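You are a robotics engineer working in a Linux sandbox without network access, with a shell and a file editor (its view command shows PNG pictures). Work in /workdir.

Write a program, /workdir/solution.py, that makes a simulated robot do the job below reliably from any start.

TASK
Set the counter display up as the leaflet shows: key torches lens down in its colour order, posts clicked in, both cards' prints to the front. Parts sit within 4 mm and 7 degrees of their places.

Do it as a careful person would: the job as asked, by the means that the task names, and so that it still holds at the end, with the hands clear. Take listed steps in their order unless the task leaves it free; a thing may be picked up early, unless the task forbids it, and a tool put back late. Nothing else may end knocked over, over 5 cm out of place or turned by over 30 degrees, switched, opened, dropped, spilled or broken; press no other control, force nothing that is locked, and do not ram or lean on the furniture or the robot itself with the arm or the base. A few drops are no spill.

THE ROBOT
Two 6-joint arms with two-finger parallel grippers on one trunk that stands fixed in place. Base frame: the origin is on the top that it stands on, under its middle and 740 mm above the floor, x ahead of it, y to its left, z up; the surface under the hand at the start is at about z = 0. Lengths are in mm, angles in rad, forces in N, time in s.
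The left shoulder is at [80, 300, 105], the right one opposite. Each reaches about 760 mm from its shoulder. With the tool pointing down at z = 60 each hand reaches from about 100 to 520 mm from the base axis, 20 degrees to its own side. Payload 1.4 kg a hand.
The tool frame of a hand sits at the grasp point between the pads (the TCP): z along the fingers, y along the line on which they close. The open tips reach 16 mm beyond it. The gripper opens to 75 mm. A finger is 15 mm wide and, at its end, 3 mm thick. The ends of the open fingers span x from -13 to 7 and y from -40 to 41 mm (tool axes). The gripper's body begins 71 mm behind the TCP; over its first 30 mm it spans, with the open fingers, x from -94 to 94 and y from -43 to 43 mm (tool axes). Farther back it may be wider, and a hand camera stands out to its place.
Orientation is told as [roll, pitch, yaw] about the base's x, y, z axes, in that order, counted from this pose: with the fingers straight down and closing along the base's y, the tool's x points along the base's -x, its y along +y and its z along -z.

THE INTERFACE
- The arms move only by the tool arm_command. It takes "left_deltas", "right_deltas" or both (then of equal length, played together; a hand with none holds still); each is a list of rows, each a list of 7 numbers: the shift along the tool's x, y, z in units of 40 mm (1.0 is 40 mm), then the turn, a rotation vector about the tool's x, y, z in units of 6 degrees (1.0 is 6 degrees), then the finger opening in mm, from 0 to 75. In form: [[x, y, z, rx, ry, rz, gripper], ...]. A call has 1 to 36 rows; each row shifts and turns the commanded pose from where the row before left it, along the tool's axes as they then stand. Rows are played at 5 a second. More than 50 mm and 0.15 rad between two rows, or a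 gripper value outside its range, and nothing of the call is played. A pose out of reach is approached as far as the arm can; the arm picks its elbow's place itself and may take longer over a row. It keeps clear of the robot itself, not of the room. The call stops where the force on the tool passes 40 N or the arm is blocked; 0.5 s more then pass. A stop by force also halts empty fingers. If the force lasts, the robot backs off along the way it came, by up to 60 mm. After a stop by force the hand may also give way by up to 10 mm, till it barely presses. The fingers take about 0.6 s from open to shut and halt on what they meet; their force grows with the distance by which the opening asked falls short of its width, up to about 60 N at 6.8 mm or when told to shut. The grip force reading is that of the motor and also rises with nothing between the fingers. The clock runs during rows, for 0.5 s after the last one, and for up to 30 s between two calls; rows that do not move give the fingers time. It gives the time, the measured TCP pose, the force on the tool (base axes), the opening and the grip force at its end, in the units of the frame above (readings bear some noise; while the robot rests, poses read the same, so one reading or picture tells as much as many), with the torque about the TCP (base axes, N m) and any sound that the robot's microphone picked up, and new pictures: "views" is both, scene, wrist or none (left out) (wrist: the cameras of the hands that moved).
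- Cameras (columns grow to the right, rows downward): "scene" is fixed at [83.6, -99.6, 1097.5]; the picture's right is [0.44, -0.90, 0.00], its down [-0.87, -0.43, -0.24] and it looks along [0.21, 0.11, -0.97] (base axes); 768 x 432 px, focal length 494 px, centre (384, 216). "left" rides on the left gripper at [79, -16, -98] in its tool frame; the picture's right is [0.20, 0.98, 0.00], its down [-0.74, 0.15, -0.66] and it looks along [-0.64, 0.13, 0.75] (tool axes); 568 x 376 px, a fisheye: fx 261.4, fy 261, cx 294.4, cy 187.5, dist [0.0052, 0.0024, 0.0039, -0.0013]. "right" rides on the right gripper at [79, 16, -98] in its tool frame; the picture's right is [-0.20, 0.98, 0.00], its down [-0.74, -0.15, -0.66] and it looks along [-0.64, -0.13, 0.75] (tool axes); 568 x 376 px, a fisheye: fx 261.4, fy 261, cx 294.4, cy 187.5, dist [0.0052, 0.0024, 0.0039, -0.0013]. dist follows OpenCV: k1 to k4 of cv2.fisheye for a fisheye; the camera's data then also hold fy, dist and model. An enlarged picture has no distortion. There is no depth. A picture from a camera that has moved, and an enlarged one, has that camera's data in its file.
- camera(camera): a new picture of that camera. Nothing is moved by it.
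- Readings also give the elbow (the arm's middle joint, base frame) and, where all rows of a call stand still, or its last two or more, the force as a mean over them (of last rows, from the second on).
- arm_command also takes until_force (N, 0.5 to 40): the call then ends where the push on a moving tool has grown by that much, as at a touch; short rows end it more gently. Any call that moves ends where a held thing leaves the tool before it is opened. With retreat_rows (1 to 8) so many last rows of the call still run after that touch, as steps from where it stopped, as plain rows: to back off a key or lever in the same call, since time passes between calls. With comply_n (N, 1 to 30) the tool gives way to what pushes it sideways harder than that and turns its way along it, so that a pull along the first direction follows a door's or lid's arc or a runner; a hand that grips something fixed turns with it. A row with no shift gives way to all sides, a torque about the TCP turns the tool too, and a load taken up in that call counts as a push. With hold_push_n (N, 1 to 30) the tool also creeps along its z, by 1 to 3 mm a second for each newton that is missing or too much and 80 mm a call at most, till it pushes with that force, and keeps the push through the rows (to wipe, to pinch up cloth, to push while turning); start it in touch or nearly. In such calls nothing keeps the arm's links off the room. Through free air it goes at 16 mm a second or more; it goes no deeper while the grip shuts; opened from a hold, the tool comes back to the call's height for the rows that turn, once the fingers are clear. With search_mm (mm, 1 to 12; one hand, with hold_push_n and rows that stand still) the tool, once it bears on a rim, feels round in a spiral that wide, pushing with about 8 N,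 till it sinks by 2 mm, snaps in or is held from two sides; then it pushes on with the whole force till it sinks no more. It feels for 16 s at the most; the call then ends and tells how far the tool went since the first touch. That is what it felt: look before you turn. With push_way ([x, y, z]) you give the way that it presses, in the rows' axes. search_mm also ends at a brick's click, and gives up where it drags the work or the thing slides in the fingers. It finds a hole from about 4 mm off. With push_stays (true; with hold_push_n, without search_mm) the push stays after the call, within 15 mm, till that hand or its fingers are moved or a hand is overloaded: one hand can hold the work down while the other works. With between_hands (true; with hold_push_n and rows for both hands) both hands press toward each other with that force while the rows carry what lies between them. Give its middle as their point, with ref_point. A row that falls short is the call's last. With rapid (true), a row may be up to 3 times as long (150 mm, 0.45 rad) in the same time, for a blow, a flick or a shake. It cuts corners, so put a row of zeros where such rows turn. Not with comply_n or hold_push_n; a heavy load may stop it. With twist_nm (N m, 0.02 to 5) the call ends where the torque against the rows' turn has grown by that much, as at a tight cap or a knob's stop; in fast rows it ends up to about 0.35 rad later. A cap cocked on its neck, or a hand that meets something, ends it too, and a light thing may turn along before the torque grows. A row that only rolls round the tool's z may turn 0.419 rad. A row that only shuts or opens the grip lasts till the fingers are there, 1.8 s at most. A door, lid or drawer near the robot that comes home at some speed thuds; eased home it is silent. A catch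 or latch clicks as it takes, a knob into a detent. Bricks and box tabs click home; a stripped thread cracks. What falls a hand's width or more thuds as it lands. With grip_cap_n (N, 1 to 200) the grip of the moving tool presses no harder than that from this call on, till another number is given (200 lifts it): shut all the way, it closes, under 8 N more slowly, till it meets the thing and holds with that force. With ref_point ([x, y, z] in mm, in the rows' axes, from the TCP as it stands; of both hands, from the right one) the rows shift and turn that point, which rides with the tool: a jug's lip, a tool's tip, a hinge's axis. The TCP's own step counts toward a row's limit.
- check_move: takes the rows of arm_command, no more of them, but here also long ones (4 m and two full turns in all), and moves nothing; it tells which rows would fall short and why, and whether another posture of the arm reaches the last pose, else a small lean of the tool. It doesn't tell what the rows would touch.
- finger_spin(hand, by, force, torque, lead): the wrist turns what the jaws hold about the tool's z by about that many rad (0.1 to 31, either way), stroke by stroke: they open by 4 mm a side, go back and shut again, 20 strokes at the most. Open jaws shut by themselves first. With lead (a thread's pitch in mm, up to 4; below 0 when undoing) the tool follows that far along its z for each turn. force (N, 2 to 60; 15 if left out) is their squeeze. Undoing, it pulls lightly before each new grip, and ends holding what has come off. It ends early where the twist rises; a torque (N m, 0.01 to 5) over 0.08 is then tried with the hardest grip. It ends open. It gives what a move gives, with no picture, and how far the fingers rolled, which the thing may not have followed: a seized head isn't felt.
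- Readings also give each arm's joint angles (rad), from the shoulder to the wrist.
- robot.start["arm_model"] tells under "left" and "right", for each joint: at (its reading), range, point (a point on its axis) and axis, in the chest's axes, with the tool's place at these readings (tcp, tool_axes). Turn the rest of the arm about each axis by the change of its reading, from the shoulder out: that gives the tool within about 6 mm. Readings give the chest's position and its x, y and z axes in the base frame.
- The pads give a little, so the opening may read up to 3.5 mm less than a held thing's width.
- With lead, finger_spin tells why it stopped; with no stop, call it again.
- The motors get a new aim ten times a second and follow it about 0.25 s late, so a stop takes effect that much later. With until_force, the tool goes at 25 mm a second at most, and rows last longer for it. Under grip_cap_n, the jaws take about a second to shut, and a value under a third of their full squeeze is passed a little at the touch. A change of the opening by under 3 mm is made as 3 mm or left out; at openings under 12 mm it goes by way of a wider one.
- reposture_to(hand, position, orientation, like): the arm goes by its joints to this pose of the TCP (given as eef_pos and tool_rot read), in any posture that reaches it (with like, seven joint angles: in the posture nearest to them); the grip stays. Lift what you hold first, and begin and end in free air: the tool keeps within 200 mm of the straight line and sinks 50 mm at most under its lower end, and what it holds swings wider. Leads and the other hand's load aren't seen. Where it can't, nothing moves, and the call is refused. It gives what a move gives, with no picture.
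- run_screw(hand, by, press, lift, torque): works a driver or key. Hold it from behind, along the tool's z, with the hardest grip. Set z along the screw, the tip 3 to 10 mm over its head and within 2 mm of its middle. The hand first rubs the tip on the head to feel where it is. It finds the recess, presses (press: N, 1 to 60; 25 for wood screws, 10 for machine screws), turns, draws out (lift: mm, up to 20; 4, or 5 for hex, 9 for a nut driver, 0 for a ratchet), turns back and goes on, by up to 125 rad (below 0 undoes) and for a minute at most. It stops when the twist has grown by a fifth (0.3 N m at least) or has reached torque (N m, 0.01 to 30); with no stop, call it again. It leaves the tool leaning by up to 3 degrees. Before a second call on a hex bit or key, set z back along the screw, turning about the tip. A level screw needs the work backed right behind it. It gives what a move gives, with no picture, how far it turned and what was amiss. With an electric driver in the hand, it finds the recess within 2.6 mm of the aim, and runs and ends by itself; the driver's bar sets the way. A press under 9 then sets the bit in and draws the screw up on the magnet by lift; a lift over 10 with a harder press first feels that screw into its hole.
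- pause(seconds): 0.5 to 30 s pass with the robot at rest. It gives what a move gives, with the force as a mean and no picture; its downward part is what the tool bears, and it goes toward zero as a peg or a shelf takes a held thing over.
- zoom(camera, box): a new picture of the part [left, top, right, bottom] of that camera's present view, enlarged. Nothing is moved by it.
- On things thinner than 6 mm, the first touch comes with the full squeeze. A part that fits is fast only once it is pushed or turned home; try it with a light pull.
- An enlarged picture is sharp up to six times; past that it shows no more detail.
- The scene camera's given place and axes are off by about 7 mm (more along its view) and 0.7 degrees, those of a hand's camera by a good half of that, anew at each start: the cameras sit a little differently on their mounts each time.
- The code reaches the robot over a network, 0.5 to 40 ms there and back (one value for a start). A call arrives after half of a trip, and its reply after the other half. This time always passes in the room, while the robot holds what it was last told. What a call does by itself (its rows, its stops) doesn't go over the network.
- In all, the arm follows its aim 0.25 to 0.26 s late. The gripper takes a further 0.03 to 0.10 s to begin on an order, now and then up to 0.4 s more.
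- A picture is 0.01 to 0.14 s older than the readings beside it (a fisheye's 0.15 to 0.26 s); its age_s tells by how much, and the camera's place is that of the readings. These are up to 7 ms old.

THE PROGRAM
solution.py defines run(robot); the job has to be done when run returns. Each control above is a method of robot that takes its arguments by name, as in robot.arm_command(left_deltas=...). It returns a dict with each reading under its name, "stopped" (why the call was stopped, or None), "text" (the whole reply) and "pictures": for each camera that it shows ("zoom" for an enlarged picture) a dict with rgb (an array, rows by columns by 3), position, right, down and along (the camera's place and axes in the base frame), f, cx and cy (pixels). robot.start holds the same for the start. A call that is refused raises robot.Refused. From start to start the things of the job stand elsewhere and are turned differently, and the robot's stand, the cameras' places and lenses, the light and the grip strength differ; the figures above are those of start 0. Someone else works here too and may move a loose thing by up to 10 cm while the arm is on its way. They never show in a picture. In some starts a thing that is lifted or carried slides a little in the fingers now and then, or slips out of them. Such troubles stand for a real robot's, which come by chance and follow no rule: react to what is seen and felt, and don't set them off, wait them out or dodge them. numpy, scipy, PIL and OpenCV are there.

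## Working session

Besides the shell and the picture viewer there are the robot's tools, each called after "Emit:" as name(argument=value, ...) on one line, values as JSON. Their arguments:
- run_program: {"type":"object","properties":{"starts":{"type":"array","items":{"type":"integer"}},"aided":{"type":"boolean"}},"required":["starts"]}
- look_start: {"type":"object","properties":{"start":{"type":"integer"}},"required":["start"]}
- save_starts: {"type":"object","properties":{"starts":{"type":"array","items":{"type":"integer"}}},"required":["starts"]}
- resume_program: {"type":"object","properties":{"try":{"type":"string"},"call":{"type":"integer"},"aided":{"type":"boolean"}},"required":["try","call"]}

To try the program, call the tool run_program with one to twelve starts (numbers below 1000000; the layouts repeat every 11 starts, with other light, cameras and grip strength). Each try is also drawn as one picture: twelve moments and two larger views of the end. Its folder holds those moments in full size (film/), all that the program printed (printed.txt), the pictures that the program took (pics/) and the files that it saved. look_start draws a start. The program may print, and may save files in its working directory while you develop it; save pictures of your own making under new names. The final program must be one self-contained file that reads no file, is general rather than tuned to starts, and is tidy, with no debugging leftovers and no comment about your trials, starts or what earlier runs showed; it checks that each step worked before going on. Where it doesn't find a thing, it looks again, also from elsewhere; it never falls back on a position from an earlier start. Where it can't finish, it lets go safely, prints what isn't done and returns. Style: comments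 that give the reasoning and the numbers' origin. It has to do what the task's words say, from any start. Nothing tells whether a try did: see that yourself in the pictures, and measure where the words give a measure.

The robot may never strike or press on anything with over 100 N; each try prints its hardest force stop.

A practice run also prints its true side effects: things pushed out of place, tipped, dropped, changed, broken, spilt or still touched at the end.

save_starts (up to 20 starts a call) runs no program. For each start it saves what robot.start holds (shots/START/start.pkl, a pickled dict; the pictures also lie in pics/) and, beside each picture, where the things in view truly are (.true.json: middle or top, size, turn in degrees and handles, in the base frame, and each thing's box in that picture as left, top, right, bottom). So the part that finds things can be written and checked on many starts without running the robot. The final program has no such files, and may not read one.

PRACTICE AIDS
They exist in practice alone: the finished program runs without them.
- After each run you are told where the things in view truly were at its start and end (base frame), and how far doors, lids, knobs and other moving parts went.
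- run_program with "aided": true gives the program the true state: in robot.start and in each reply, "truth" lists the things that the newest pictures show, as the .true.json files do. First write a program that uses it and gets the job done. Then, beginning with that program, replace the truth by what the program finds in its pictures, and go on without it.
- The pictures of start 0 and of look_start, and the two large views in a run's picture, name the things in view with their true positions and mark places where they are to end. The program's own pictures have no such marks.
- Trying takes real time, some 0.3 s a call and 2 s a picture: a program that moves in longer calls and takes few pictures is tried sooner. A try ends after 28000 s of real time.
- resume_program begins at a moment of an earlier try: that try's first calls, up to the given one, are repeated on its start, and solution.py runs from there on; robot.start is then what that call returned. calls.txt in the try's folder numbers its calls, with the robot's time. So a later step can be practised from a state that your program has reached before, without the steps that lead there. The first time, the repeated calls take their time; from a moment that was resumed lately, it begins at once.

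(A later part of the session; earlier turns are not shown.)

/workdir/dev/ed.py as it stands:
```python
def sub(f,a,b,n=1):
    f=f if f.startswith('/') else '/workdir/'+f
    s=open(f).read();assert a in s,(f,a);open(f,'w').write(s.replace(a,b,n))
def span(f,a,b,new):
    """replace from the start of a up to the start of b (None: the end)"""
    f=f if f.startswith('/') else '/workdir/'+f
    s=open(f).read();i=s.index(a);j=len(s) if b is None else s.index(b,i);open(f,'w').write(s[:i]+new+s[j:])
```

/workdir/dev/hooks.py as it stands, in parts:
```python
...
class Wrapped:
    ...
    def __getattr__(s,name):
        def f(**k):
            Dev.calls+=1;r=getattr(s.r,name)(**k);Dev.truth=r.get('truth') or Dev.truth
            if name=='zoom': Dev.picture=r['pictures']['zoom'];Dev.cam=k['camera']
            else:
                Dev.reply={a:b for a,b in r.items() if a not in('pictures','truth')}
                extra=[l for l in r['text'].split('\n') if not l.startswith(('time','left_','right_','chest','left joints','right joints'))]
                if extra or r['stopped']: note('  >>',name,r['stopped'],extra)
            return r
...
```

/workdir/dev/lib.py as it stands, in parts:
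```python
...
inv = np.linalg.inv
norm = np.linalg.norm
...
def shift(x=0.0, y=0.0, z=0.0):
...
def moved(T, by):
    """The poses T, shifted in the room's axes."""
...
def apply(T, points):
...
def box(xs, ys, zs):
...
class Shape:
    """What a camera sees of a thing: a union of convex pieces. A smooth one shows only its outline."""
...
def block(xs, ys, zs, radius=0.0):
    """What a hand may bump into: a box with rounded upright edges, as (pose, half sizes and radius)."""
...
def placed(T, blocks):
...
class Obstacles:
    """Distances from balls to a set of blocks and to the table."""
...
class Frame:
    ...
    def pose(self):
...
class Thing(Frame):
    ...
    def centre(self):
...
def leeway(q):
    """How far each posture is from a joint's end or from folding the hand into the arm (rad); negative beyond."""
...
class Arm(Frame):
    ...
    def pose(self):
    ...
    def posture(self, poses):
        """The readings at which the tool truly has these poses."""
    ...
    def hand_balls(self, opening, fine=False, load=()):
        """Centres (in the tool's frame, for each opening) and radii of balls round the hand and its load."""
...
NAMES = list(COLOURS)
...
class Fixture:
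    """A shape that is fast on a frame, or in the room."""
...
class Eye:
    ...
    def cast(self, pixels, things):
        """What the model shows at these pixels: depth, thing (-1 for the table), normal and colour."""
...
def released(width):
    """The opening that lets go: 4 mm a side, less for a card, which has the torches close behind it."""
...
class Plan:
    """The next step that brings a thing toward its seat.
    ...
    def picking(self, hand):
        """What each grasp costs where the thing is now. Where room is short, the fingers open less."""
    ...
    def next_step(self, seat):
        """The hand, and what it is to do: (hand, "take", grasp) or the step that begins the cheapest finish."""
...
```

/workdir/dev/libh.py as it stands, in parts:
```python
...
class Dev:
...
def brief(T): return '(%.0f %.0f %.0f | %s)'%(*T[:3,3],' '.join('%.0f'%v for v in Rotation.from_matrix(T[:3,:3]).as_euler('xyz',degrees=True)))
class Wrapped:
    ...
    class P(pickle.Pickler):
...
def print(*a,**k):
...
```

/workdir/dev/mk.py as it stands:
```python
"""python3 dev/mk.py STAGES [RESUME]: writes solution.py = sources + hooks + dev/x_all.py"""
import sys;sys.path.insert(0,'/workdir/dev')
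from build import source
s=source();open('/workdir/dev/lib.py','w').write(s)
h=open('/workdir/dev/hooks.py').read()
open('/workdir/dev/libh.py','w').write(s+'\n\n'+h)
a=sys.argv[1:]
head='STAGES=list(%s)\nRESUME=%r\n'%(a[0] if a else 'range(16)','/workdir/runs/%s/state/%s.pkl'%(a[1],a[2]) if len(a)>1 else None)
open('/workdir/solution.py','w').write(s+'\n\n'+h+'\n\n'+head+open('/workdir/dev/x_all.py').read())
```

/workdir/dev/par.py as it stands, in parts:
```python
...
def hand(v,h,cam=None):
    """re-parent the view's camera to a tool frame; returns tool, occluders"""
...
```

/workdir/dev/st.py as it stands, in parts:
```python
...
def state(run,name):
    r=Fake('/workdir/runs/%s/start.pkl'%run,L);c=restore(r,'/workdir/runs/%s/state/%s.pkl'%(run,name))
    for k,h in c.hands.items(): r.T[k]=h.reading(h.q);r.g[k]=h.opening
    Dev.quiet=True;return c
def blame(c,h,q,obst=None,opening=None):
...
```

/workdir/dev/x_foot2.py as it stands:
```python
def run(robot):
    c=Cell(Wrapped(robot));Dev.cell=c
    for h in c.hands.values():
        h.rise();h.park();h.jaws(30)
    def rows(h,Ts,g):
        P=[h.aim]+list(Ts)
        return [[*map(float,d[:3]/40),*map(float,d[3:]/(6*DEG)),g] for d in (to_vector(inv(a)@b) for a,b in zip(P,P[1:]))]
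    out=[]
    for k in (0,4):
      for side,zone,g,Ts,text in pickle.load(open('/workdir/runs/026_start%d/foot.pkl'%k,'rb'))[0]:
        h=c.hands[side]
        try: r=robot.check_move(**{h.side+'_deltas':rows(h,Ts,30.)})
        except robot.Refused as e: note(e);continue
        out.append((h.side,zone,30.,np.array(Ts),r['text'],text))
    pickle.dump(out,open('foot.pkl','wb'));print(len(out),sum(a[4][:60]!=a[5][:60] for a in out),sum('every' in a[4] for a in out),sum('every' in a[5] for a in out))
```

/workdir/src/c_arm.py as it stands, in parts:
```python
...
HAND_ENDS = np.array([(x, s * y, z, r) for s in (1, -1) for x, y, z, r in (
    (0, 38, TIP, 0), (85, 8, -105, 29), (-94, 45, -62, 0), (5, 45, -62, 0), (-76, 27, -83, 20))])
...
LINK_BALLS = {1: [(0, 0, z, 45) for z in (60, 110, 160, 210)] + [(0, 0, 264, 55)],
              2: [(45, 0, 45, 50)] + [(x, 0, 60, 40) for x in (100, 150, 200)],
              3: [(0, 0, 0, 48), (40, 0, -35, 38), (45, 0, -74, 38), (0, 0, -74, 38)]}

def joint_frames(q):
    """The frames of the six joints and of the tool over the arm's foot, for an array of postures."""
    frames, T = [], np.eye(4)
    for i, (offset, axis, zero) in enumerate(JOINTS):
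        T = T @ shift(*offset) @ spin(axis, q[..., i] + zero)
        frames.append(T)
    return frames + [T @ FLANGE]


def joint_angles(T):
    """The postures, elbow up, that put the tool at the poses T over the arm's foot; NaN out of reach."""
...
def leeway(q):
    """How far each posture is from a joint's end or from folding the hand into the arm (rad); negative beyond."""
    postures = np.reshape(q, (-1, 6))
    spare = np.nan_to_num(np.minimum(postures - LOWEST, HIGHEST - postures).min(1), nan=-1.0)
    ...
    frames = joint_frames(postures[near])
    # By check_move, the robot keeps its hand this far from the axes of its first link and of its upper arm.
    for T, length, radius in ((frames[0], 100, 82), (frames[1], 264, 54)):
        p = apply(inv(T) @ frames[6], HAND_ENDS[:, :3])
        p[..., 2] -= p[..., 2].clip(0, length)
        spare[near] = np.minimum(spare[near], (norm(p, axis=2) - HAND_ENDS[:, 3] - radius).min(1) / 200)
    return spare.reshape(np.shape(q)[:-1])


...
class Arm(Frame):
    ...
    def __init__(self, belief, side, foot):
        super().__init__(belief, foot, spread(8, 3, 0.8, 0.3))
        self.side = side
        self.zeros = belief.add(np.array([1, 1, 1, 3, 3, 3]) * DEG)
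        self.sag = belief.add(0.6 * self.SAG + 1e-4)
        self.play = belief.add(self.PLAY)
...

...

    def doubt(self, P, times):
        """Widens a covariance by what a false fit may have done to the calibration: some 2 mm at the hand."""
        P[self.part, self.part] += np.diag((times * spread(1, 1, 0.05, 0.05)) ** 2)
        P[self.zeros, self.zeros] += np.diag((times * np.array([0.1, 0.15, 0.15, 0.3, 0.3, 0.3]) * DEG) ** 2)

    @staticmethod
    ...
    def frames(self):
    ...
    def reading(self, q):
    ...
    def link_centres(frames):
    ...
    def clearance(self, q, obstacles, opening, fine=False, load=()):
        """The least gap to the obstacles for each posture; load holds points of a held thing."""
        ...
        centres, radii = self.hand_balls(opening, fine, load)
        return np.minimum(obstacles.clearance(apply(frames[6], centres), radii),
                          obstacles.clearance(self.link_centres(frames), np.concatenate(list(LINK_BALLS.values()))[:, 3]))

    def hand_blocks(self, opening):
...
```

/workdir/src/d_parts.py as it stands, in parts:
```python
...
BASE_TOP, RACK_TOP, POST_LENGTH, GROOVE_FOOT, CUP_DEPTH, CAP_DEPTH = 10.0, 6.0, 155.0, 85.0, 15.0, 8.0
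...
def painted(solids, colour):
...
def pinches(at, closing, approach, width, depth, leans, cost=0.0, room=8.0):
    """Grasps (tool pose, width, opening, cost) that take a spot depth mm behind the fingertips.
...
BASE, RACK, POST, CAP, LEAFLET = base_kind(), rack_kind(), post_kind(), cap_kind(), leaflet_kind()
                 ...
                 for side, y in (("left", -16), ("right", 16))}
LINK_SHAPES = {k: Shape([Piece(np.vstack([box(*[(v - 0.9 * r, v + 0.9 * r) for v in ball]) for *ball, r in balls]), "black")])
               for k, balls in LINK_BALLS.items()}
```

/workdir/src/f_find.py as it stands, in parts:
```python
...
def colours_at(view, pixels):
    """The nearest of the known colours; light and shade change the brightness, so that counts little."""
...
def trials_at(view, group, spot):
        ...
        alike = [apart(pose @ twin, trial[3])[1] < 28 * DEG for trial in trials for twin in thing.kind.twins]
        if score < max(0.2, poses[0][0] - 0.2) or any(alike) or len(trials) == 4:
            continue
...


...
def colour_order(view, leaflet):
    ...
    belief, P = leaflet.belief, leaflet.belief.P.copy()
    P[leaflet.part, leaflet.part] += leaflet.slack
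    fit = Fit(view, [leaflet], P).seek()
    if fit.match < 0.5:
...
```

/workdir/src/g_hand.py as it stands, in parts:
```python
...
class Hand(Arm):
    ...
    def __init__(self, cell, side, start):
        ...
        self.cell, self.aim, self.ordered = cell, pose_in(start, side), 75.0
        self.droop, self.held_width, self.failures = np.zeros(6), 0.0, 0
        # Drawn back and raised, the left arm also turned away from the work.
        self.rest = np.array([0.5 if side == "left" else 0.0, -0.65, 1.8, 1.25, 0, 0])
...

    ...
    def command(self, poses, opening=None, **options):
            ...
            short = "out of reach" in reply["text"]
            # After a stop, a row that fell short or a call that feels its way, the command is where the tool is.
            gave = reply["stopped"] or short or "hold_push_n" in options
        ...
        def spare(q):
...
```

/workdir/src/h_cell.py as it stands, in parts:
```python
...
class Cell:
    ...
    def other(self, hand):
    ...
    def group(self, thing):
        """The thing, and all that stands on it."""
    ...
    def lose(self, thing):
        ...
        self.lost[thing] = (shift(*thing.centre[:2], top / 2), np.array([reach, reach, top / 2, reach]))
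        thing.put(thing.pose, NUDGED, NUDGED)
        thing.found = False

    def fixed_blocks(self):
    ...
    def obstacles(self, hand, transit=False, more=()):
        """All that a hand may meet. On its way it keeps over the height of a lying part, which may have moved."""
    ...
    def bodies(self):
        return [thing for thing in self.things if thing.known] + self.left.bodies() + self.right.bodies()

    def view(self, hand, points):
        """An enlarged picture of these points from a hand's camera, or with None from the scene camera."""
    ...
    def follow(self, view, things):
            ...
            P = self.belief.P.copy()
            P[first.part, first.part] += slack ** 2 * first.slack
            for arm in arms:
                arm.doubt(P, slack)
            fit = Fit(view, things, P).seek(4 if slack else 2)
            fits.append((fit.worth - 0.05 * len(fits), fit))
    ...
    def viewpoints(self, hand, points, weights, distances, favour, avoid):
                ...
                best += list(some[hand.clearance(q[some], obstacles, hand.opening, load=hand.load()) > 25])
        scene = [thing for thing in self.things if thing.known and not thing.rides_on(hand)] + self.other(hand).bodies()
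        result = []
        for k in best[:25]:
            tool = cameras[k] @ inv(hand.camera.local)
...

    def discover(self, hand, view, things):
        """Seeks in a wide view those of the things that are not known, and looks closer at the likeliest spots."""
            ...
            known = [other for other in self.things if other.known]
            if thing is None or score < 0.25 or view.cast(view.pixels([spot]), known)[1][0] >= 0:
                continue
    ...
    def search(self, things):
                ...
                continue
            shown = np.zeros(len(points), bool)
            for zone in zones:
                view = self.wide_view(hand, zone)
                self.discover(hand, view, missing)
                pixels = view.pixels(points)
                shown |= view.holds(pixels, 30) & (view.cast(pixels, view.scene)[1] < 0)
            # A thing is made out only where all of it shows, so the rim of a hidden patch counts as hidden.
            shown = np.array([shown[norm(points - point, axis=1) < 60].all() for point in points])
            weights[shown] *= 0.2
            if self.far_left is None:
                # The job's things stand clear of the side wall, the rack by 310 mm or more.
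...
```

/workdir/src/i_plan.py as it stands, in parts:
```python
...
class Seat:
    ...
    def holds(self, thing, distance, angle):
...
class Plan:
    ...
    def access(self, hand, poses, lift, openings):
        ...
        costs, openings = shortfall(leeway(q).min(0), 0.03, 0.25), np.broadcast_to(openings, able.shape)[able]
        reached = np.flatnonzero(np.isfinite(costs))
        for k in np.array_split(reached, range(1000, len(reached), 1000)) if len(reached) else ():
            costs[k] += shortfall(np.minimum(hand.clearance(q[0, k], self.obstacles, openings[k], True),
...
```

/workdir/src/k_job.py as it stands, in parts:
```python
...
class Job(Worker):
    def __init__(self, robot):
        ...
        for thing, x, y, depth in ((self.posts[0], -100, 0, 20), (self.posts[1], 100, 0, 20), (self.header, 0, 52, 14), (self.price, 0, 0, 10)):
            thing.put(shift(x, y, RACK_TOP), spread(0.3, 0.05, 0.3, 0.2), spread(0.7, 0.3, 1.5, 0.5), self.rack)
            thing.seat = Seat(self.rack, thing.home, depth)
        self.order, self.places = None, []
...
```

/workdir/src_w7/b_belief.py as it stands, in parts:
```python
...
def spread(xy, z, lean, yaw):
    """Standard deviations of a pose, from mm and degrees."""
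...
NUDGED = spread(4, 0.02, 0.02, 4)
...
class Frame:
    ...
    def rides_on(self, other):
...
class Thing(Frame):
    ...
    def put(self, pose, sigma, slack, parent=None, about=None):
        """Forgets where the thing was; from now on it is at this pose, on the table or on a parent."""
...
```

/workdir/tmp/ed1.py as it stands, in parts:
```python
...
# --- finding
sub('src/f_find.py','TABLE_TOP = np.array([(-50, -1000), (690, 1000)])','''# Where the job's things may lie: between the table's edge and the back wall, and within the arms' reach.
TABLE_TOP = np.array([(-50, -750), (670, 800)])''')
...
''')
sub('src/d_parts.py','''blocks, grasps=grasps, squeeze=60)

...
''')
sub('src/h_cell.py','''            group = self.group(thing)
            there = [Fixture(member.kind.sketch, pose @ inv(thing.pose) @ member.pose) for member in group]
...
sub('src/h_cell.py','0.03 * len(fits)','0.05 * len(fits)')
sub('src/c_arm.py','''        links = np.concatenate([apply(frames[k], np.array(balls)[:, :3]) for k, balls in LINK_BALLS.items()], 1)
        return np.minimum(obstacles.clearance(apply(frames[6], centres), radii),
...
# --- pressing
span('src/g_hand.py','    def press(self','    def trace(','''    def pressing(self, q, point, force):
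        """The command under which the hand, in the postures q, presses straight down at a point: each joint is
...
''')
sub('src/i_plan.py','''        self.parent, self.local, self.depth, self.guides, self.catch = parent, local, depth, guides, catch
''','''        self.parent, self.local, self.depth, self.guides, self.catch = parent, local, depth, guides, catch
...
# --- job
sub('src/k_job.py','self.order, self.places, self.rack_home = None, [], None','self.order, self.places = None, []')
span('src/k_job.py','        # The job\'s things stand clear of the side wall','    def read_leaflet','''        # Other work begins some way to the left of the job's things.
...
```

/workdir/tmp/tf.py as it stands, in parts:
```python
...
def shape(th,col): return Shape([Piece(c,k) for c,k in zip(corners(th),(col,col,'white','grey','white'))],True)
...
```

```bash
cd /workdir && cat src/b_belief.py | sed -n 28,101p; sed -n 205,303p src/e_fit.py
```

```text
def spread(xy, z, lean, yaw):
    """Standard deviations of a pose, from mm and degrees."""
    return np.array([xy, xy, z, lean * DEG, lean * DEG, yaw * DEG])


# How far a thing may have gone unseen: on the table, in a seat, and in the fingers (the tool's axes).
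NUDGED = spread(4, 0.02, 0.02, 4)
LIFTED = spread(0.7, 3, 1.5, 1)
SPUN = spread(0.7, 3, 1.5, 8)  # a round foot in a cup
CAUGHT = spread(0.2, 0.1, 0.4, 0.3)  # a post that has clicked in
SLID = np.array([3, 0.5, 3, 1.5 * DEG, 5 * DEG, 1.5 * DEG])


class Frame:
    """An uncertain pose that may ride on a parent's."""

    def __init__(self, belief, home, sigma, parent=None):
        self.belief, self.home, self.parent = belief, home, parent
        self.part, self.found = belief.add(sigma), True

    @property
    def local(self):
        return self.home @ from_vector(self.belief.x[self.part])

    @property
    def pose(self):
        return self.local if self.parent is None else self.parent.pose @ self.local

    def twists(self):
        """How the pose moves with each of the belief's errors (6 x errors, in the room's axes)."""
        A = np.zeros((6, len(self.belief.x))) if self.parent is None else self.parent.twists()
        A[:, self.part] = twist_map(self.pose)
        return A

    def rides_on(self, other):
        return self is other or (self.parent is not None and self.parent.rides_on(other))

    @property
    def known(self):
        return self.found and (self.parent is None or self.parent.known)


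class Thing(Frame):
    """A loose part of some kind. Its slack is how far it may have gone unseen from where it is believed."""

    def __init__(self, belief, kind):
        super().__init__(belief, np.eye(4), np.ones(6))
        self.kind, self.shape, self.name = kind, kind.shape, kind.name
        self.found, self.slack, self.seat = False, np.eye(6), None

    @property
    def centre(self):
        return apply(self.pose, self.shape.centre)

    def covariance(self, sigma, about=None):
        """Deviations along and about a frame (else the room's axes at the thing's middle), as a covariance."""
        B = twist_map(inv(self.pose) @ (shift(*self.centre) if about is None else about)) * sigma
        return B @ B.T

    def put(self, pose, sigma, slack, parent=None, about=None):
        """Forgets where the thing was; from now on it is at this pose, on the table or on a parent."""
        self.parent, self.home = parent, pose if parent is None else inv(parent.pose) @ pose
        self.found, self.seat = True, None
        self.belief.fade(self.part, 0.0, np.zeros((6, 6)))
        self.belief.P[self.part, self.part] = self.covariance(sigma, about)
        self.slack = self.covariance(slack, about)

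    @property
    def stack(self):
        """The thing and all that it stands on, the lowest first."""
        return (self.parent.stack if isinstance(self.parent, Thing) else []) + [self]

    def blocks(self):
        return placed(self.pose, self.kind.blocks)

    def mark(self, outline, count):
        self.marks = [m for m in (Marks(self.view, thing, outline, count) for thing in self.things) if len(m) > 5]
        # A part in its seat, beside others of its colour, may show little but its creases.
        if outline and sum(map(len, self.marks)) < 30:
            return self.mark(False, count)
        if self.marks:
            self.A = np.vstack([m.thing.twists() - self.view.camera.twists() for m in self.marks])
        return bool(self.marks)

    def gathered(self, name):
        return np.concatenate([getattr(m, name) for m in self.marks])

    def update(self, P):
        """The Kalman step from the start, under the covariance P: new errors, new covariance's loss, gain."""
        PA = P @ self.A.T
        S = self.A @ PA
        K = inv(np.eye(len(S)) + self.H @ S)
        return self.start + PA @ (K @ self.pull), (PA, K), self.pull @ S @ K @ self.pull

    def refine(self, x, reaches, count=300):
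        """Wide searches use only edges between colours, which cannot be mistaken for a rib beside them."""
        self.belief.x, self.match = x.copy(), 0.0
        for reach in reaches:
            if not self.mark(reach > 1.6, count):
                break
            for widths in ((0.6, 0.3), (0.3, 0.2)):
                for m in self.marks:
                    m.search(reach)
                for width in widths:
                    H, g = zip(*[m.equations(width * reach) for m in self.marks])
                    self.H = block_diag(*H)
                    self.pull = self.H @ self.A @ (self.belief.x - self.start) - np.concatenate(g)
                    self.belief.x, (_, K), _ = self.update(self.P)
        else:
            hits = np.concatenate([m.agreement() for m in self.marks])
            across, say = self.gathered("across"), self.gathered("say")
            # A long part that has slid along itself still meets its long edges, so the worst direction counts.
            missed = np.linalg.eigvals(inv(across.T @ across + 5 * np.eye(2)) @ across[~hits].T @ across[~hits]).real.max()
            self.match = min(say @ hits / (len(hits) + 6), 1.1 - missed)
            self.surprise = (K @ self.pull) @ self.A @ (self.belief.x - self.start)
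        self.x, self.belief.x = self.belief.x, self.start.copy()
        return self.worth

    @property
    def worth(self):
        return self.match - 0.004 * self.surprise

    def seek(self, tries=4):
        """Tries a grid over what the covariance allows, and refines the best few of its points."""
        if not self.mark(True, 120):
            return self
        uv, J = zip(*[m.projection() for m in self.marks])
        uv, scale = np.vstack(uv), self.gathered("scale")
        root = np.linalg.cholesky(self.P + np.diag(1e-6 * np.diag(self.P) + 1e-14))
        J = np.concatenate([j @ a for j, a in zip(J, np.split(self.A @ root, len(J)))])
        # Only a few mixtures of the errors move the picture much; the grid runs along those.
        _, size, modes = np.linalg.svd((J * scale[:, None, None]).reshape(-1, len(root)), full_matrices=False)
        size, modes = np.maximum(size[:6] / np.sqrt(len(uv)), 1e-6), modes[:6]
        pitch = max(1.5, 1.5 * np.median(scale))
        while np.prod(2 * np.floor(2.6 * size / pitch) + 1) > 20000:
            pitch *= 1.1
        grid = np.array(list(itertools.product(*[np.arange(-(2.6 * s // pitch), 2.6 * s // pitch + 1) * pitch / s for s in size])))
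        grid, J = grid[norm(grid, axis=1) < 3], J @ modes.T
        less = max(1.0, 0.4 * pitch / np.median(scale))
        small = cv2.resize(self.view.log, None, fx=1 / less, fy=1 / less, interpolation=cv2.INTER_AREA)
        slope = np.concatenate(np.gradient(cv2.GaussianBlur(small, (0, 0), 1.5), axis=(1, 0)), 2) * 1.5 * np.sqrt(2 * np.pi)
        slope = np.pad(slope, ((1, 1), (1, 1), (0, 0)))
        contrast, across, say, signed = map(self.gathered, ("contrast", "across", "say", "signed"))
        want = contrast / np.maximum(0.6 * (contrast ** 2).sum(1, keepdims=True), 0.05)
        want = (across[:, :, None] * want[:, None]).reshape(-1, 6).astype(np.float32)
        score = -0.004 * (grid ** 2).sum(1)
        for part in np.array_split(np.arange(len(grid)), 1 + len(grid) // 1000):
            at = ((uv + np.tensordot(grid[part], J, (1, 2)) + 0.5) / less + 1).astype(int)
            seen = slope[at[..., 1].clip(0, len(slope) - 1), at[..., 0].clip(0, slope.shape[1] - 1)]
            met = np.einsum("gpc,pc->gp", seen, want)
            score[part] += np.where(signed, met, np.abs(met)).clip(-0.3, 1) @ say / len(say)
        reaches = [r for r in (2 * pitch, pitch) if r > 2.5] + [2.5, 1.5, 0.8]
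        best = (self.refine(self.start, reaches, 150), self.x)
        for _ in range(tries):
            if best[0] > 0.88 or not np.isfinite(score.max()):
                break
            step = grid[score.argmax()]
            score[norm((grid - step) * size, axis=1) < 2.1 * pitch] = -np.inf
            worth = self.refine(self.start + root @ (step @ modes), reaches, 150)
            if worth > best[0]:
                best = (worth, self.x)
        self.refine(best[1], (1.2, 0.7))
        return self

    def accept(self):
        """Keeps the result. Things are taken to have stayed put unless the picture speaks against it."""
        belief = self.belief
        stayed = self.update(self.P)[2] - self.update(belief.P)[2] < 16
        P = belief.P if stayed else self.P
        belief.x, (PA, K), _ = self.update(P)
        P = P - PA @ K @ self.H @ PA.T
        belief.P = (P + P.T) / 2
        return stayed
```

```bash
cd /workdir && python3 - <<'E'
import sys;sys.path.insert(0,'dev')
from ed import *
sub('src/c_arm.py','''    # By check_move, the robot keeps its hand this far from the axes of its first link and of its upper arm.
    for T, length, radius in ((frames[0], 100, 82), (frames[1], 264, 54)):
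        p = apply(inv(T) @ frames[6], HAND_ENDS[:, :3])
        p[..., 2] -= p[..., 2].clip(0, length)
        spare[near] = np.minimum(spare[near], (norm(p, axis=2) - HAND_ENDS[:, 3] - radius).min(1) / 200)
''','''    # By check_move, the robot keeps its hand this far from the axis of its upper arm.
    p = apply(inv(frames[1]) @ frames[6], HAND_ENDS[:, :3])
    gaps = norm(p - p.clip(0, 264) * Z, axis=2) - HAND_ENDS[:, 3] - np.interp(p[..., 2], (100, 200), (44, 54))
    spare[near] = np.minimum(spare[near], gaps.min(1) / 200)
''')
sub('src/c_arm.py','''

def joint_frames(q):''','''# By check_move, the robot keeps a hand out of this room round each arm's foot and shoulder.
SHOULDER = [block((-48, 48), (-117, 117), (0, 60), 47), block((-64, 64), (-64, 64), (0, 160), 64)]


def joint_frames(q):''')
sub('src/c_arm.py','''        return np.minimum(obstacles.clearance(apply(frames[6], centres), radii),
                          obstacles.clearance(self.link_centres(frames), np.concatenate(list(LINK_BALLS.values()))[:, 3]))
''','''        gaps = np.minimum(obstacles.clearance(apply(frames[6], centres), radii),
                          obstacles.clearance(self.link_centres(frames), np.concatenate(list(LINK_BALLS.values()))[:, 3]))
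        # The robot judges the way round itself by its readings.
        near = frames[6][:, 0, 3] < 260
        if near.any():
            centres = np.broadcast_to(centres, (len(q), *centres.shape[-2:]))[near]
            gaps[near] = np.minimum(gaps[near], self.shoulders.clearance(apply(self.reading(q[near]), centres), radii))
        return gaps
''')
sub('src/c_arm.py','''        self.side = side
''','''        self.side = side
        self.shoulders = Obstacles(placed(foot, SHOULDER) + placed(shift(y=-2 * foot[1, 3]) @ foot, SHOULDER), -np.inf)
''')
sub('src/g_hand.py','''        self.droop, self.held_width, self.failures = np.zeros(6), 0.0, 0
''','''        self.droop, self.held_width, self.failures, self.refusals = np.zeros(6), 0.0, 0, []
''')
sub('src/g_hand.py','''            # After a stop, a row''','''            if short:
                self.refusals.append(joint_angles(inv(self.home) @ part[-1]))
            # After a stop, a row''')
sub('src/i_plan.py','''        reached = np.flatnonzero(np.isfinite(costs))
''','''        for refused in hand.refusals:
            costs += 8 * (np.abs(q[0] - refused).max(1) < 0.2)
        reached = np.flatnonzero(np.isfinite(costs))
''')
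# group slack
sub('src/b_belief.py','''    @property
    def stack(self):''','''    def doubt(self, P, times):
        P[self.part, self.part] += times ** 2 * self.slack

    @property
    def stack(self):''')
sub('src/h_cell.py','''            P[first.part, first.part] += slack ** 2 * first.slack
            for arm in arms:
                arm.doubt(P, slack)
''','''            for frame in arms + things:
                frame.doubt(P, slack)
''')
sub('src/h_cell.py','''        thing.put(thing.pose, NUDGED, NUDGED)
        thing.found = False
''','''        for member in self.group(thing):
            member.doubt(self.belief.P, 1)
        thing.put(thing.pose, NUDGED, NUDGED)
        thing.found = False
''')
sub('src/f_find.py','''    P[leaflet.part, leaflet.part] += leaflet.slack
''','''    leaflet.doubt(P, 1)
''')
sub('src/k_job.py','''            thing.put(shift(x, y, RACK_TOP), spread(0.3, 0.05, 0.3, 0.2), spread(0.7, 0.3, 1.5, 0.5), self.rack)
''','''            # The posts stand upright on their feet; a card may lean by 5 degrees in its slot.
            foot, leaning = shift(x, y, RACK_TOP), np.array([1, 1, 1, 1 if x else 2, 1, 1])
            thing.put(foot, spread(0.3, 0.05, 0.4, 0.2) * leaning, spread(0.5, 0.3, 1.3, 0.5) * leaning, self.rack, foot)
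''')
# the pole as a body, and coverage by what is seen
sub('src/d_parts.py','''LINK_SHAPES =''','''# The pole between the arms leans back to a joint and carries a head; triangulated from the scene pictures.
POLE_SHAPE = Shape(painted([box((-45, 45), (-45, 45), (0, 95)), box((-165, -60), (-70, 70), (635, 715))] + [
    np.vstack([box((x - 24, x + 24), (-24, 24), [z]) for x, z in ends]) for ends in (((0, 95), (-155, 546)), ((-155, 546), (-150, 680)))], "navy"))
LINK_SHAPES =''')
sub('src/h_cell.py','''if thing.known] + self.left.bodies() + self.right.bodies()''','''if thing.known] + self.left.bodies() + self.right.bodies() + [Fixture(POLE_SHAPE, np.eye(4))]''')
sub('src/h_cell.py','''        scene = [thing for thing in self.things if thing.known and not thing.rides_on(hand)] + self.other(hand).bodies()
''','''        scene = [thing for thing in self.things if thing.known and not thing.rides_on(hand)] + self.other(hand).bodies()
        scene.append(Fixture(POLE_SHAPE, np.eye(4)))
''')
sub('src/h_cell.py','''            shown = np.zeros(len(points), bool)
''','''            bare, faced = np.zeros((2, len(points)), bool)
''')
sub('src/h_cell.py','''                self.discover(hand, view, missing)
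                pixels = view.pixels(points)
                shown |= view.holds(pixels, 30) & (view.cast(pixels, view.scene)[1] < 0)
            # A thing is made out only where all of it shows, so the rim of a hidden patch counts as hidden.
            shown = np.array([shown[norm(points - point, axis=1) < 60].all() for point in points])
            weights[shown] *= 0.2
''','''                self.discover(hand, view, missing, 0.25 if attempt < 4 else 0.12)
                pixels = view.pixels(points)
                owner, inside = view.cast(pixels, view.scene)[1], view.holds(pixels, 30)
                known = np.isin(owner, [k for k, body in enumerate(view.scene) if body in self.things and body.kind is not LEAFLET])
                bare |= inside & (known | ((owner < 0) & (colours_at(view, pixels[None])[0] == NAMES.index("table"))))
                faced |= inside & (hand is not None)
            # A thing is made out only where all of it shows, so the rim of a patch that is not bare is seen again.
            bare = np.array([bare[norm(points - point, axis=1) < 60].all() for point in points])
            weights *= np.where(bare, 0.15, np.where(faced, 0.5, 1))
''')
sub('src/h_cell.py','def discover(self, hand, view, things):','def discover(self, hand, view, things, least):')
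sub('src/h_cell.py','score < 0.25 or view.cast','score < least or view.cast')
sub('src/f_find.py','score < max(0.2, poses[0][0] - 0.2)','score < max(0.1, poses[0][0] - 0.2)')
E
python3 dev/mk.py; sed -n 92,100p runs/025_start16/log.txt | cut -c1-150; sed -n 68,75p runs/025_start19/log.txt | cut -c1-150;  sed -n 104,114p runs/025_start18/log.txt | cut -c1-150; python3 dev/tile.py 3 500 runs/025_start16/look/057.jpg runs/025_start19/look/041.jpg runs/025_start18/look/068.jpg
```

```text
[56 c86 250s] > move base right
[56 c86 250s] > park left
[56 c87 252s] > grip right base
[57 c89 257s]   fit right base match 0.05 surprise 2 n 278 moved 1.9/0.3
[57 c89 259s]   fit right base match 0.10 surprise 1 n 268 moved 3.6/1.5
[57 c89 260s]   fit right base match 0.51 surprise 5 n 260 moved 25.5/1.6
[57 c89 260s]   UNSEEN base
[57 c89 260s] > lose base
[57 c89 260s] < grip TROUBLE the base is not where it was
[40 c53 227s] > park left
[40 c54 229s] > grip right base
[41 c56 234s]   fit right base match 0.12 surprise 0 n 254 moved 0.2/0.1
[41 c56 235s]   fit right base match 0.19 surprise 9 n 264 moved 13.8/2.3
[41 c56 236s]   fit right base match 0.22 surprise 1 n 265 moved 13.7/2.3
[41 c56 236s]   UNSEEN base
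[41 c56 236s] > lose base
[41 c56 236s] < grip TROUBLE the base is not where it was
[67 c99 331s] > take right low step
[67 c99 331s] > grip right low step
[68 c101 337s]   fit right low step match 0.59 surprise 5 n 390 moved 4.6/0.7
[68 c101 339s]   fit right low step match 0.60 surprise 1 n 398 moved 4.7/0.5
[68 c101 340s]   fit right low step match 0.60 surprise 0 n 388 moved 4.7/0.7
[68 c101 340s]   UNSEEN low step
[68 c101 340s] > lose low step
[68 c101 340s] < grip TROUBLE the low step is not where it was
[68 c101 340s] < take TROUBLE the low step is not where it was
[68 c101 340s] SAY the low step is not where it was; trying again
[70 c104 349s]   rec scene low step [  47. -505.   11.] False  
```

View /workdir/dev/v.png

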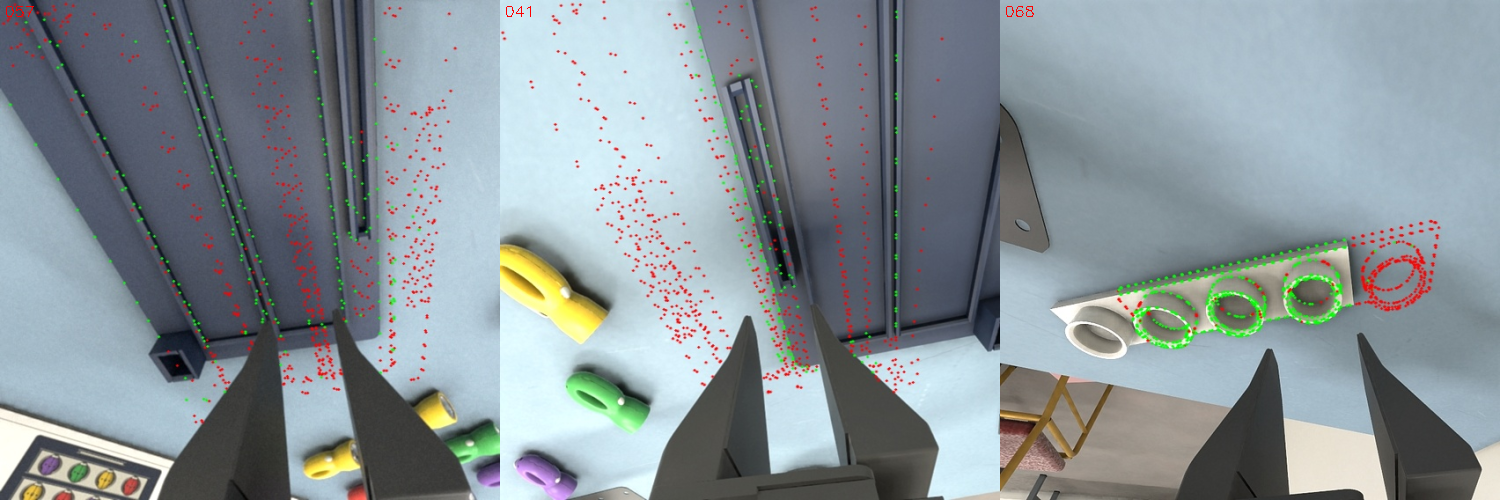

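```bash
cd /workdir && python3 - <<'E'
import sys;sys.path.insert(0,'dev')
from ed import *
sub('dev/st.py','''    Dev.quiet=True;return c''','''    for h in c.hands.values():
        if not hasattr(h,'shoulders'): h.refusals=[];h.shoulders=Obstacles(placed(h.home,SHOULDER)+placed(shift(y=-2*h.home[1,3])@h.home,SHOULDER),-np.inf)
    Dev.quiet=True;return c''')
E
cd tmp; cat > g1.py <<'E'
import sys;sys.path.insert(0,'/workdir/dev')
from st import *
for run,st,name,xy in (('025_start17','end','cap',(129,-225)),('025_start19','end','purple torch',(163,242)),('025_start18','379','red torch',(165,196))):
    c=state(run,st);t=min((t for t in c.things if t.name==name),key=lambda t:norm(t.centre[:2]-xy));p=Plan(c,t)
    for h in c.hands.values():
        k=p.picking(h);o=np.argsort(k)[:4];print(run,h.side,np.isfinite(k).sum(),[(round(k[i],1),brief(t.pose@p.tools[i])) for i in o if np.isfinite(k[i])])
    seat=next(s for s,ps in c.places if t in ps and not any(x.seat is s for x in ps))
    t0=time.time()
    try: r=p.next_step(seat);print(r[0].side,r[1],p.cost,time.time()-t0)
    except NoWay as e: print(e)
E
OMP_NUM_THREADS=1 python3 g1.py; sed -n 134,160p ../src/d_parts.py;  sed -n 196,204p ../src/d_parts.py
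```

```text
025_start17 left 0 []
025_start17 right 0 []
no grasp brings the cap to its place
025_start19 left 8 [(np.float64(9.2), '(159 244 24 | -177 -0 86)'), (np.float64(9.8), '(159 240 24 | -177 -15 85)'), (np.float64(10.3), '(159 244 24 | -177 -0 86)'), (np.float64(11.6), '(159 240 24 | -177 -15 85)')]
025_start19 right 0 []
left take 19.75573163190174 25.375834226608276
025_start18 left 16 [(np.float64(0.9), '(141 186 21 | -180 -3 -162)'), (np.float64(1.4), '(139 186 21 | -180 9 -162)'), (np.float64(2.6), '(172 196 22 | -180 9 -162)'), (np.float64(2.9), '(175 197 23 | -180 -3 -162)')]
025_start18 right 6 [(np.float64(4.7), '(167 188 23 | 177 24 -74)'), (np.float64(5.7), '(167 186 22 | 176 36 -74)'), (np.float64(6.0), '(167 186 22 | 176 33 -74)'), (np.float64(6.6), '(167 187 23 | 177 30 -74)')]
left take 6.479825735967938 1.3049278259277344
def torch_kind(colour):
    """Its z runs from the lens to the tail, and its white crank lies toward -y."""
    head = [oval(r, -r, r, z) for r, z in ((12.9, 0), (12.65, 7), (12.3, 14), (10.35, 22))]
    body = [oval(*s, 2.2) for s in ((9.6, -10, 10.5, 22), (9.7, -13.8, 14.6, 26), (10.6, -15.2, 17, 31), (11.6, -15.6, 17.9, 38),
                                    (11.4, -15.8, 17.7, 45), (10.45, -15.1, 16.5, 51), (8.85, -12, 14.1, 56),
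                                    (6.7, -8.1, 10.7, 59.5), (3.3, -1.8, 5.8, 62.4))]
    rim = oval(6.6, -19.2, 18.3, 0, 3.4)[:, :2]
    crank = [(k * x - 0.4 - 0.02 * z, y, 40.5 + m * z) for x, z in rim
             for k, y, m in ((1, -13.4, 1), (0.86, -17.2 + 1.6 * max(0, z / 18.5) ** 2 - 0.02 * z, 0.9))]
    lens = [Piece(np.vstack([oval(r, -r, r, z) for z in (front, 1)]), name) for r, front, name in ((10.4, -0.04, "grey"), (8.95, -0.08, "white"))]
    shape = Shape(painted([np.vstack(head), np.vstack(body)], colour) + [Piece(crank, "white")] + lens, True)
    blocks = [block((-12.8, 12.8), (-12.8, 12.8), (0, 23), 12.8), block((-11.5, 11.5), (-15, 18), (25, 56), 10.5),
              block((-7, 7), (-10, 13), (56, 62.5), 6), block((-5, 5), (-18, -12), (22, 50), 3), block((-4, 4), (-16.4, -12), (50, 59), 2)]
    # It lies on its head's rim and its body, rolled 15 degrees toward the crank.
    rests = [shift(z=12.8) @ turn(y=93 * DEG) @ turn(z=roll * DEG) for roll in (165, 15)] + [np.eye(4)]
    # The flats of the body are for setting it in; the head is for picking it up. Neither touches the crank or
    # the switch beside the neck.
    grasps = [(T, w, o, cost + 3 * (T[1, 0] > 0)) for T, w, o, cost in pinches((0, 0, 42), X, -Z, 23, 10, (0, 15, 25, 35, 50))]
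    for angle in (-30, -15, 0, 15, 30, 150, 165, 180, 195, 210):
        grasps += pinches((0, 0, 8), level(angle + 90), -level(angle), 25.3, 7.5, LEANS)
    # Close to an arm's foot the camera may bar these; then it is drawn out by its belly or by its two ends.
    for angle in (-15, 0, 15, 165, 180, 195):
        grasps += pinches((0, 0, 42), level(angle + 90), -level(angle), 35, 4, LEANS, 2.5)
        grasps += pinches((0, 1, 31.2), Z, -level(angle), 62.4, 3, LEANS, 4)
    return Kind(colour + " torch", shape, blocks, rests, grasps, 20, flats=X)


    shape = Shape([Piece([(a * x, b * y, z) for a in (1, -1) for b in (1, -1)
                          for x, y, z in ((12, 10, 0), (12, 10, 13), (8, 6, 16))], "navy")])
    grasps = []
    for closing, width in ((X, 24), (Y, 20)):
        grasps += pinches((0, 0, 8), closing, -Z, width, 4, range(-45, 226, 15))
    rests = lying(shape, np.eye(4), ON_SIDES[0], turn(y=np.pi / 2), turn(x=np.pi))
    return Kind("cap", shape, [block((-12, 12), (-10, 10), (0, 16))], rests, grasps, 20, BOTH_WAYS)
```

```bash
cd /workdir/tmp; cat > g2.py <<'E'
import sys;sys.path.insert(0,'/workdir/dev')
from st import *
c=state('025_start17','end');t=min(c.caps,key=lambda t:norm(t.centre[:2]-(129,-225)));p=Plan(c,t);print(brief(t.pose))
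for h in c.hands.values():
  for i,(T,w,o,cost) in enumerate(p.grasps):
    tool=t.pose@T;q=h.posture(np.array([tool,moved(tool,30*Z)]))
    if not np.isfinite(p.costs[h][i]) or leeway(q).min()<-0.15 or apply(tool,(-44,0,-100))[2]<50: continue
    cen,r=h.hand_balls(released(w),True)
    print(h.side,i,w,brief(tool),'lee',leeway(q).round(2),np.degrees(q[0]).round(),'shoulder',h.shoulders.clearance(apply(h.reading(q),cen),r).round(1),'all',h.clearance(q,p.obstacles,released(w),True).round(1))
E
OMP_NUM_THREADS=1 python3 g2.py
```

```text
(120 -225 -0 | 0 0 156)
left 24 24 (122 -219 18 | 180 30 66) lee [0.49 0.47] [-81.  43.  69.  37. -17. -28.] shoulder [-22.5 -11.5] all [-22.5 -11.5]
left 25 24 (123 -217 16 | 180 45 66) lee [0.54 0.54] [-78.  34.  92.  11. -25. -25.] shoulder [-14.4  -9.9] all [-14.4  -9.9]
left 26 24 (124 -215 14 | 180 60 66) lee [0.59 0.59] [-75.  31. 109. -18. -33. -20.] shoulder [-13.  -10.5] all [-33.5 -10.5]
left 27 24 (124 -214 11 | 180 75 66) lee [0.63 0.63] [-73.  35. 121. -50. -40. -11.] shoulder [-13.   -9.8] all [-70.3 -40.3]
left 28 24 (125 -214 8 | 58 90 -56) lee [0.05 0.14] [-71.  47. 124. -85. -43.   2.] shoulder [-13.2  -9.2] all [-103.3  -73.3]
left 38 20 (112 -222 17 | 180 -45 -24) lee [0.14 0.14] [-101.   49.   77.   38.   43. -106.] shoulder [-29.9 -17.8] all [-66.6 -57.9]
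left 39 20 (115 -223 19 | 180 -30 -24) lee [0.19 0.18] [ -97.   49.   68.   50.   28. -107.] shoulder [-28.9 -26.1] all [-54.8 -49.6]
left 40 20 (117 -224 20 | 180 -15 -24) lee [0.14 0.14] [ -93.   52.   55.   64.   13. -110.] shoulder [-28.3 -27.7] all [-39.1 -37.5]
left 62 20 (114 -222 18 | -180 30 156) lee [0.21 0.07] [-89.  54.  49.  59.  27.  63.] shoulder [-30.6 -30. ] all [-30.6 -30. ]
left 63 20 (112 -221 16 | -180 45 156) lee [0.26 0.26] [-94.  47.  66.  44.  41.  64.] shoulder [-28.9 -28.3] all [-37.1 -33.5]
left 64 20 (110 -221 14 | -180 60 156) lee [0.19 0.19] [-98.  45.  78.  28.  56.  62.] shoulder [-27.9 -19.4] all [-51.4 -55.3]
left 65 20 (109 -220 11 | -180 75 156) lee [0.13 0.13] [-102.   45.   89.    4.   70.   52.] shoulder [-29.6 -11.3] all [-70.3 -72.5]
left 66 20 (109 -220 8 | -32 90 -56) lee [0.09 0.09] [-104.   54.  101.  -65.   80.    6.] shoulder [-29.9 -16.3] all [-103.3  -73.3]
right 0 24 (123 -217 17 | -180 -45 -114) lee [-0.01 -0.03] [ 61.  25. 126.  71.  -3.   4.] shoulder [-5.3 -6.2] all [-8.9 -6.2]
right 1 24 (122 -220 19 | -180 -30 -114) lee [-0.09 -0.09] [ 60.   9. 133.  65.  -2.   6.] shoulder [-8.9 -4.5] all [-8.9 -4.5]
right 6 24 (116 -233 16 | -180 45 -114) lee [ 0.04 -0.05] [-28. -66. 163.  86.  45.  97.] shoulder [-59.5 -52.4] all [-59.5 -52.4]
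right 19 24 (116 -232 17 | 180 -45 66) lee [ 0.01 -0.06] [-95. -11. 169.  63.  12. -14.] shoulder [-73.7 -76. ] all [-73.7 -76. ]
right 39 20 (115 -223 19 | 180 -30 -24) lee [-0.1 -0.1] [115. -12. 152.  60. -19.  38.] shoulder [-29.3 -20.1] all [-29.3 -20.1]
right 40 20 (117 -224 20 | 180 -15 -24) lee [ 0.02 -0.01] [101. -30. 154.  62. -11.  54.] shoulder [-27.9 -15.9] all [-27.9 -15.9]
right 41 20 (120 -225 20 | 180 -0 -24) lee [0.04 0.02] [ 79. -41. 154.  65.   1.  78.] shoulder [-21.4 -13. ] all [-21.4 -13. ]
right 42 20 (123 -226 19 | 180 15 -24) lee [-0.    0.06] [ 50. -39. 152.  69.  15. 107.] shoulder [-13.5 -13.5] all [-13.5 -13.5]
right 57 20 (127 -228 17 | -180 -45 156) lee [-0.01 -0.01] [  4.  17. 139.  64.  19. -20.] shoulder [1.2 1.7] all [-30.2 -12.6]
right 58 20 (125 -227 19 | -180 -30 156) lee [0.02 0.03] [  8.  -1. 144.  61.  16. -28.] shoulder [3.3 3.7] all [2.  3.7]
right 59 20 (122 -226 20 | -180 -15 156) lee [0.05 0.02] [ 16. -19. 149.  60.  10. -39.] shoulder [0.1 0.4] all [0.1 0.4]
right 60 20 (119 -225 20 | -180 0 156) lee [ 0.01 -0.02] [ 31. -35. 152.  61.   1. -54.] shoulder [-8.1 -8. ] all [-8.1 -8. ]
right 61 20 (117 -223 19 | -180 15 156) lee [ 0.   -0.03] [ 55. -43. 153.  64. -14. -78.] shoulder [-12.5 -12.4] all [-12.5 -12.4]
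right 62 20 (114 -222 18 | -180 30 156) lee [ 0.05 -0.01] [  83.  -36.  153.   70.  -28. -109.] shoulder [-20.4 -13.4] all [-20.4 -13.4]
```

```bash
cd /workdir && python3 - <<'E'
import sys;sys.path.insert(0,'dev')
from ed import *
sub('src/c_arm.py','(100, 200), (44, 54))','(100, 200), (39, 54))')
sub('src/d_parts.py','''    for closing, width in ((X, 24), (Y, 20)):
        grasps += pinches((0, 0, 8), closing, -Z, width, 4, range(-45, 226, 15))
''','''    for closing, across, width in ((X, Y, 24), (Y, X, 20)):
        grasps += pinches((0, 0, 8), closing, -Z, width, 4, range(-45, 226, 15))
        for side in (4, -4):  # for a cap that lies close to something
            grasps += pinches(8 * Z + side * across, closing, -Z, width, 4, (-36, -24, -12, 12), 3)
''')
E
python3 dev/mk.py; cd tmp; OMP_NUM_THREADS=1 python3 g1.py
```

```text
025_start17 left 0 []
025_start17 right 2 [(np.float64(9.5), '(125 -227 19 | -180 -30 156)'), (np.float64(10.0), '(127 -228 19 | -180 -24 156)')]
right take 20.877237446433483 7.56476616859436
025_start19 left 9 [(np.float64(8.6), '(159 244 24 | -177 -0 86)'), (np.float64(9.1), '(176 244 21 | 180 -33 176)'), (np.float64(9.3), '(159 240 24 | -177 -15 85)'), (np.float64(9.7), '(159 244 24 | -177 -0 86)')]
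025_start19 right 0 []
left take 19.14162024353052 25.130390167236328
025_start18 left 16 [(np.float64(0.7), '(141 186 21 | -180 -3 -162)'), (np.float64(1.0), '(139 186 21 | -180 9 -162)'), (np.float64(2.5), '(172 196 22 | -180 9 -162)'), (np.float64(2.9), '(175 197 23 | -180 -3 -162)')]
025_start18 right 6 [(np.float64(4.7), '(167 188 23 | 177 24 -74)'), (np.float64(5.7), '(167 186 22 | 176 36 -74)'), (np.float64(6.0), '(167 186 22 | 176 33 -74)'), (np.float64(6.6), '(167 187 23 | 177 30 -74)')]
left take 6.033052888430214 1.1351463794708252
```

```bash
cd /workdir && python3 - <<'E'
import sys;sys.path.insert(0,'dev')
from ed import *
sub('dev/hooks.py','''            Dev.calls+=1;r=''','''            if time.time()-Dev.t0>3000: raise SystemError('too long')
            Dev.calls+=1;r=''')
E
python3 dev/mk.py && python3 -c "import runpy;runpy.run_path('solution.py')" && cat dev/world.py | head -30; cat tmp/e1.py | head -30; rm -rf runs/024*
```

```text
"""an offline world from the truth of a saved start, for the planner"""
import sys,json,glob;sys.path.insert(0,'/workdir/dev')
import libh as L
from libh import *
from fake import Fake
LEAF={0:(553,125)}
def truth(k):
    out={}
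    for j in glob.glob(f'/workdir/shots/{k}/pics/*.true.json'):
        d=json.load(open(j));d=d['things'] if isinstance(d,dict) else d
        for t in d: out[t['name'],tuple(np.round(t['centre']))]=t
    return list(out.values())
def world(k):
    c=Job(Fake(k,L));T=truth(k);Dev.cell=c;s=spread(.3,.02,.02,.3)
    def of(n): return [t for t in T if t['name']==n]
    def flat(t): return on_table(*t['centre'][:2],t['yaw']*DEG)
    R={0:(415,-363,-82),1:(534,-256,-92),2:(529,-472,-93),3:(411,-564,-94),4:(437,-169,-90),5:(488,-566,-61),6:(489,-526,-103),7:(432,-414,-116),8:(373,-379,-114),9:(472,-65,-70),10:(561,-508,-109)}[k]
    c.rack.put(on_table(R[0],R[1],R[2]*DEG),s,NUDGED)
    for t,n in ((c.base,'display base'),(c.low_step,'low step'),(c.tall_step,'tall step')): t.put(flat(of(n)[0]),s,NUDGED)
    for t,x in zip(c.caps,of('post cap')): t.put(flat(x),s,NUDGED)
    r=np.random.default_rng(k)
    for t,x in zip(c.torches,of('key torch')):
        rest=t.kind.rests[0];t.put(on_table(*x['centre'][:2],r.uniform(-.45,.3))@shift(*-apply(rest,t.shape.centre)[:2])@rest,s,NUDGED)
    ys=[t.centre[1] for t in c.torches if t.known];c.leaflet.put(on_table(553,np.mean(ys)-60,-90*DEG),s,NUDGED)
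    c.side_wall=min(-440,R[1]-310);c.far_left=max(ys)+200
    for h in c.hands.values(): h.read(h.reading(h.rest));h.aim=h.reading(h.rest);c.robot.T[h.side]=h.aim
    return c
import sys;sys.path.insert(0,'/workdir/dev')
from st import *
c=state('024_start6','end')
for t in c.caps:
    print(brief(t.pose));P=Plan(c,t)
    for h in c.hands.values():
        k=P.taking(h,[t.pose])[0];print(h.side,np.isfinite(k).sum(),np.sort(k)[:4])
        tools=t.pose@P.tools;q=h.posture(tools);lw=leeway(q);ok=np.flatnonzero(lw>-.05)
        for i in ok[np.argsort(-lw[ok])][:6]: print('   ',brief(tools[i]),'leeway %.2f'%lw[i],q[i],'own',P.costs[h][i],blame(c,h,q[i],opening=P.openings[i]),apply(tools[i],(-44,0,-100))[2].round())
    for seat,_ in c.places[13:15]:
        P.aim_for(seat);print({h.side:np.sort(v)[:5] for h,v in P.finish.items()})
```

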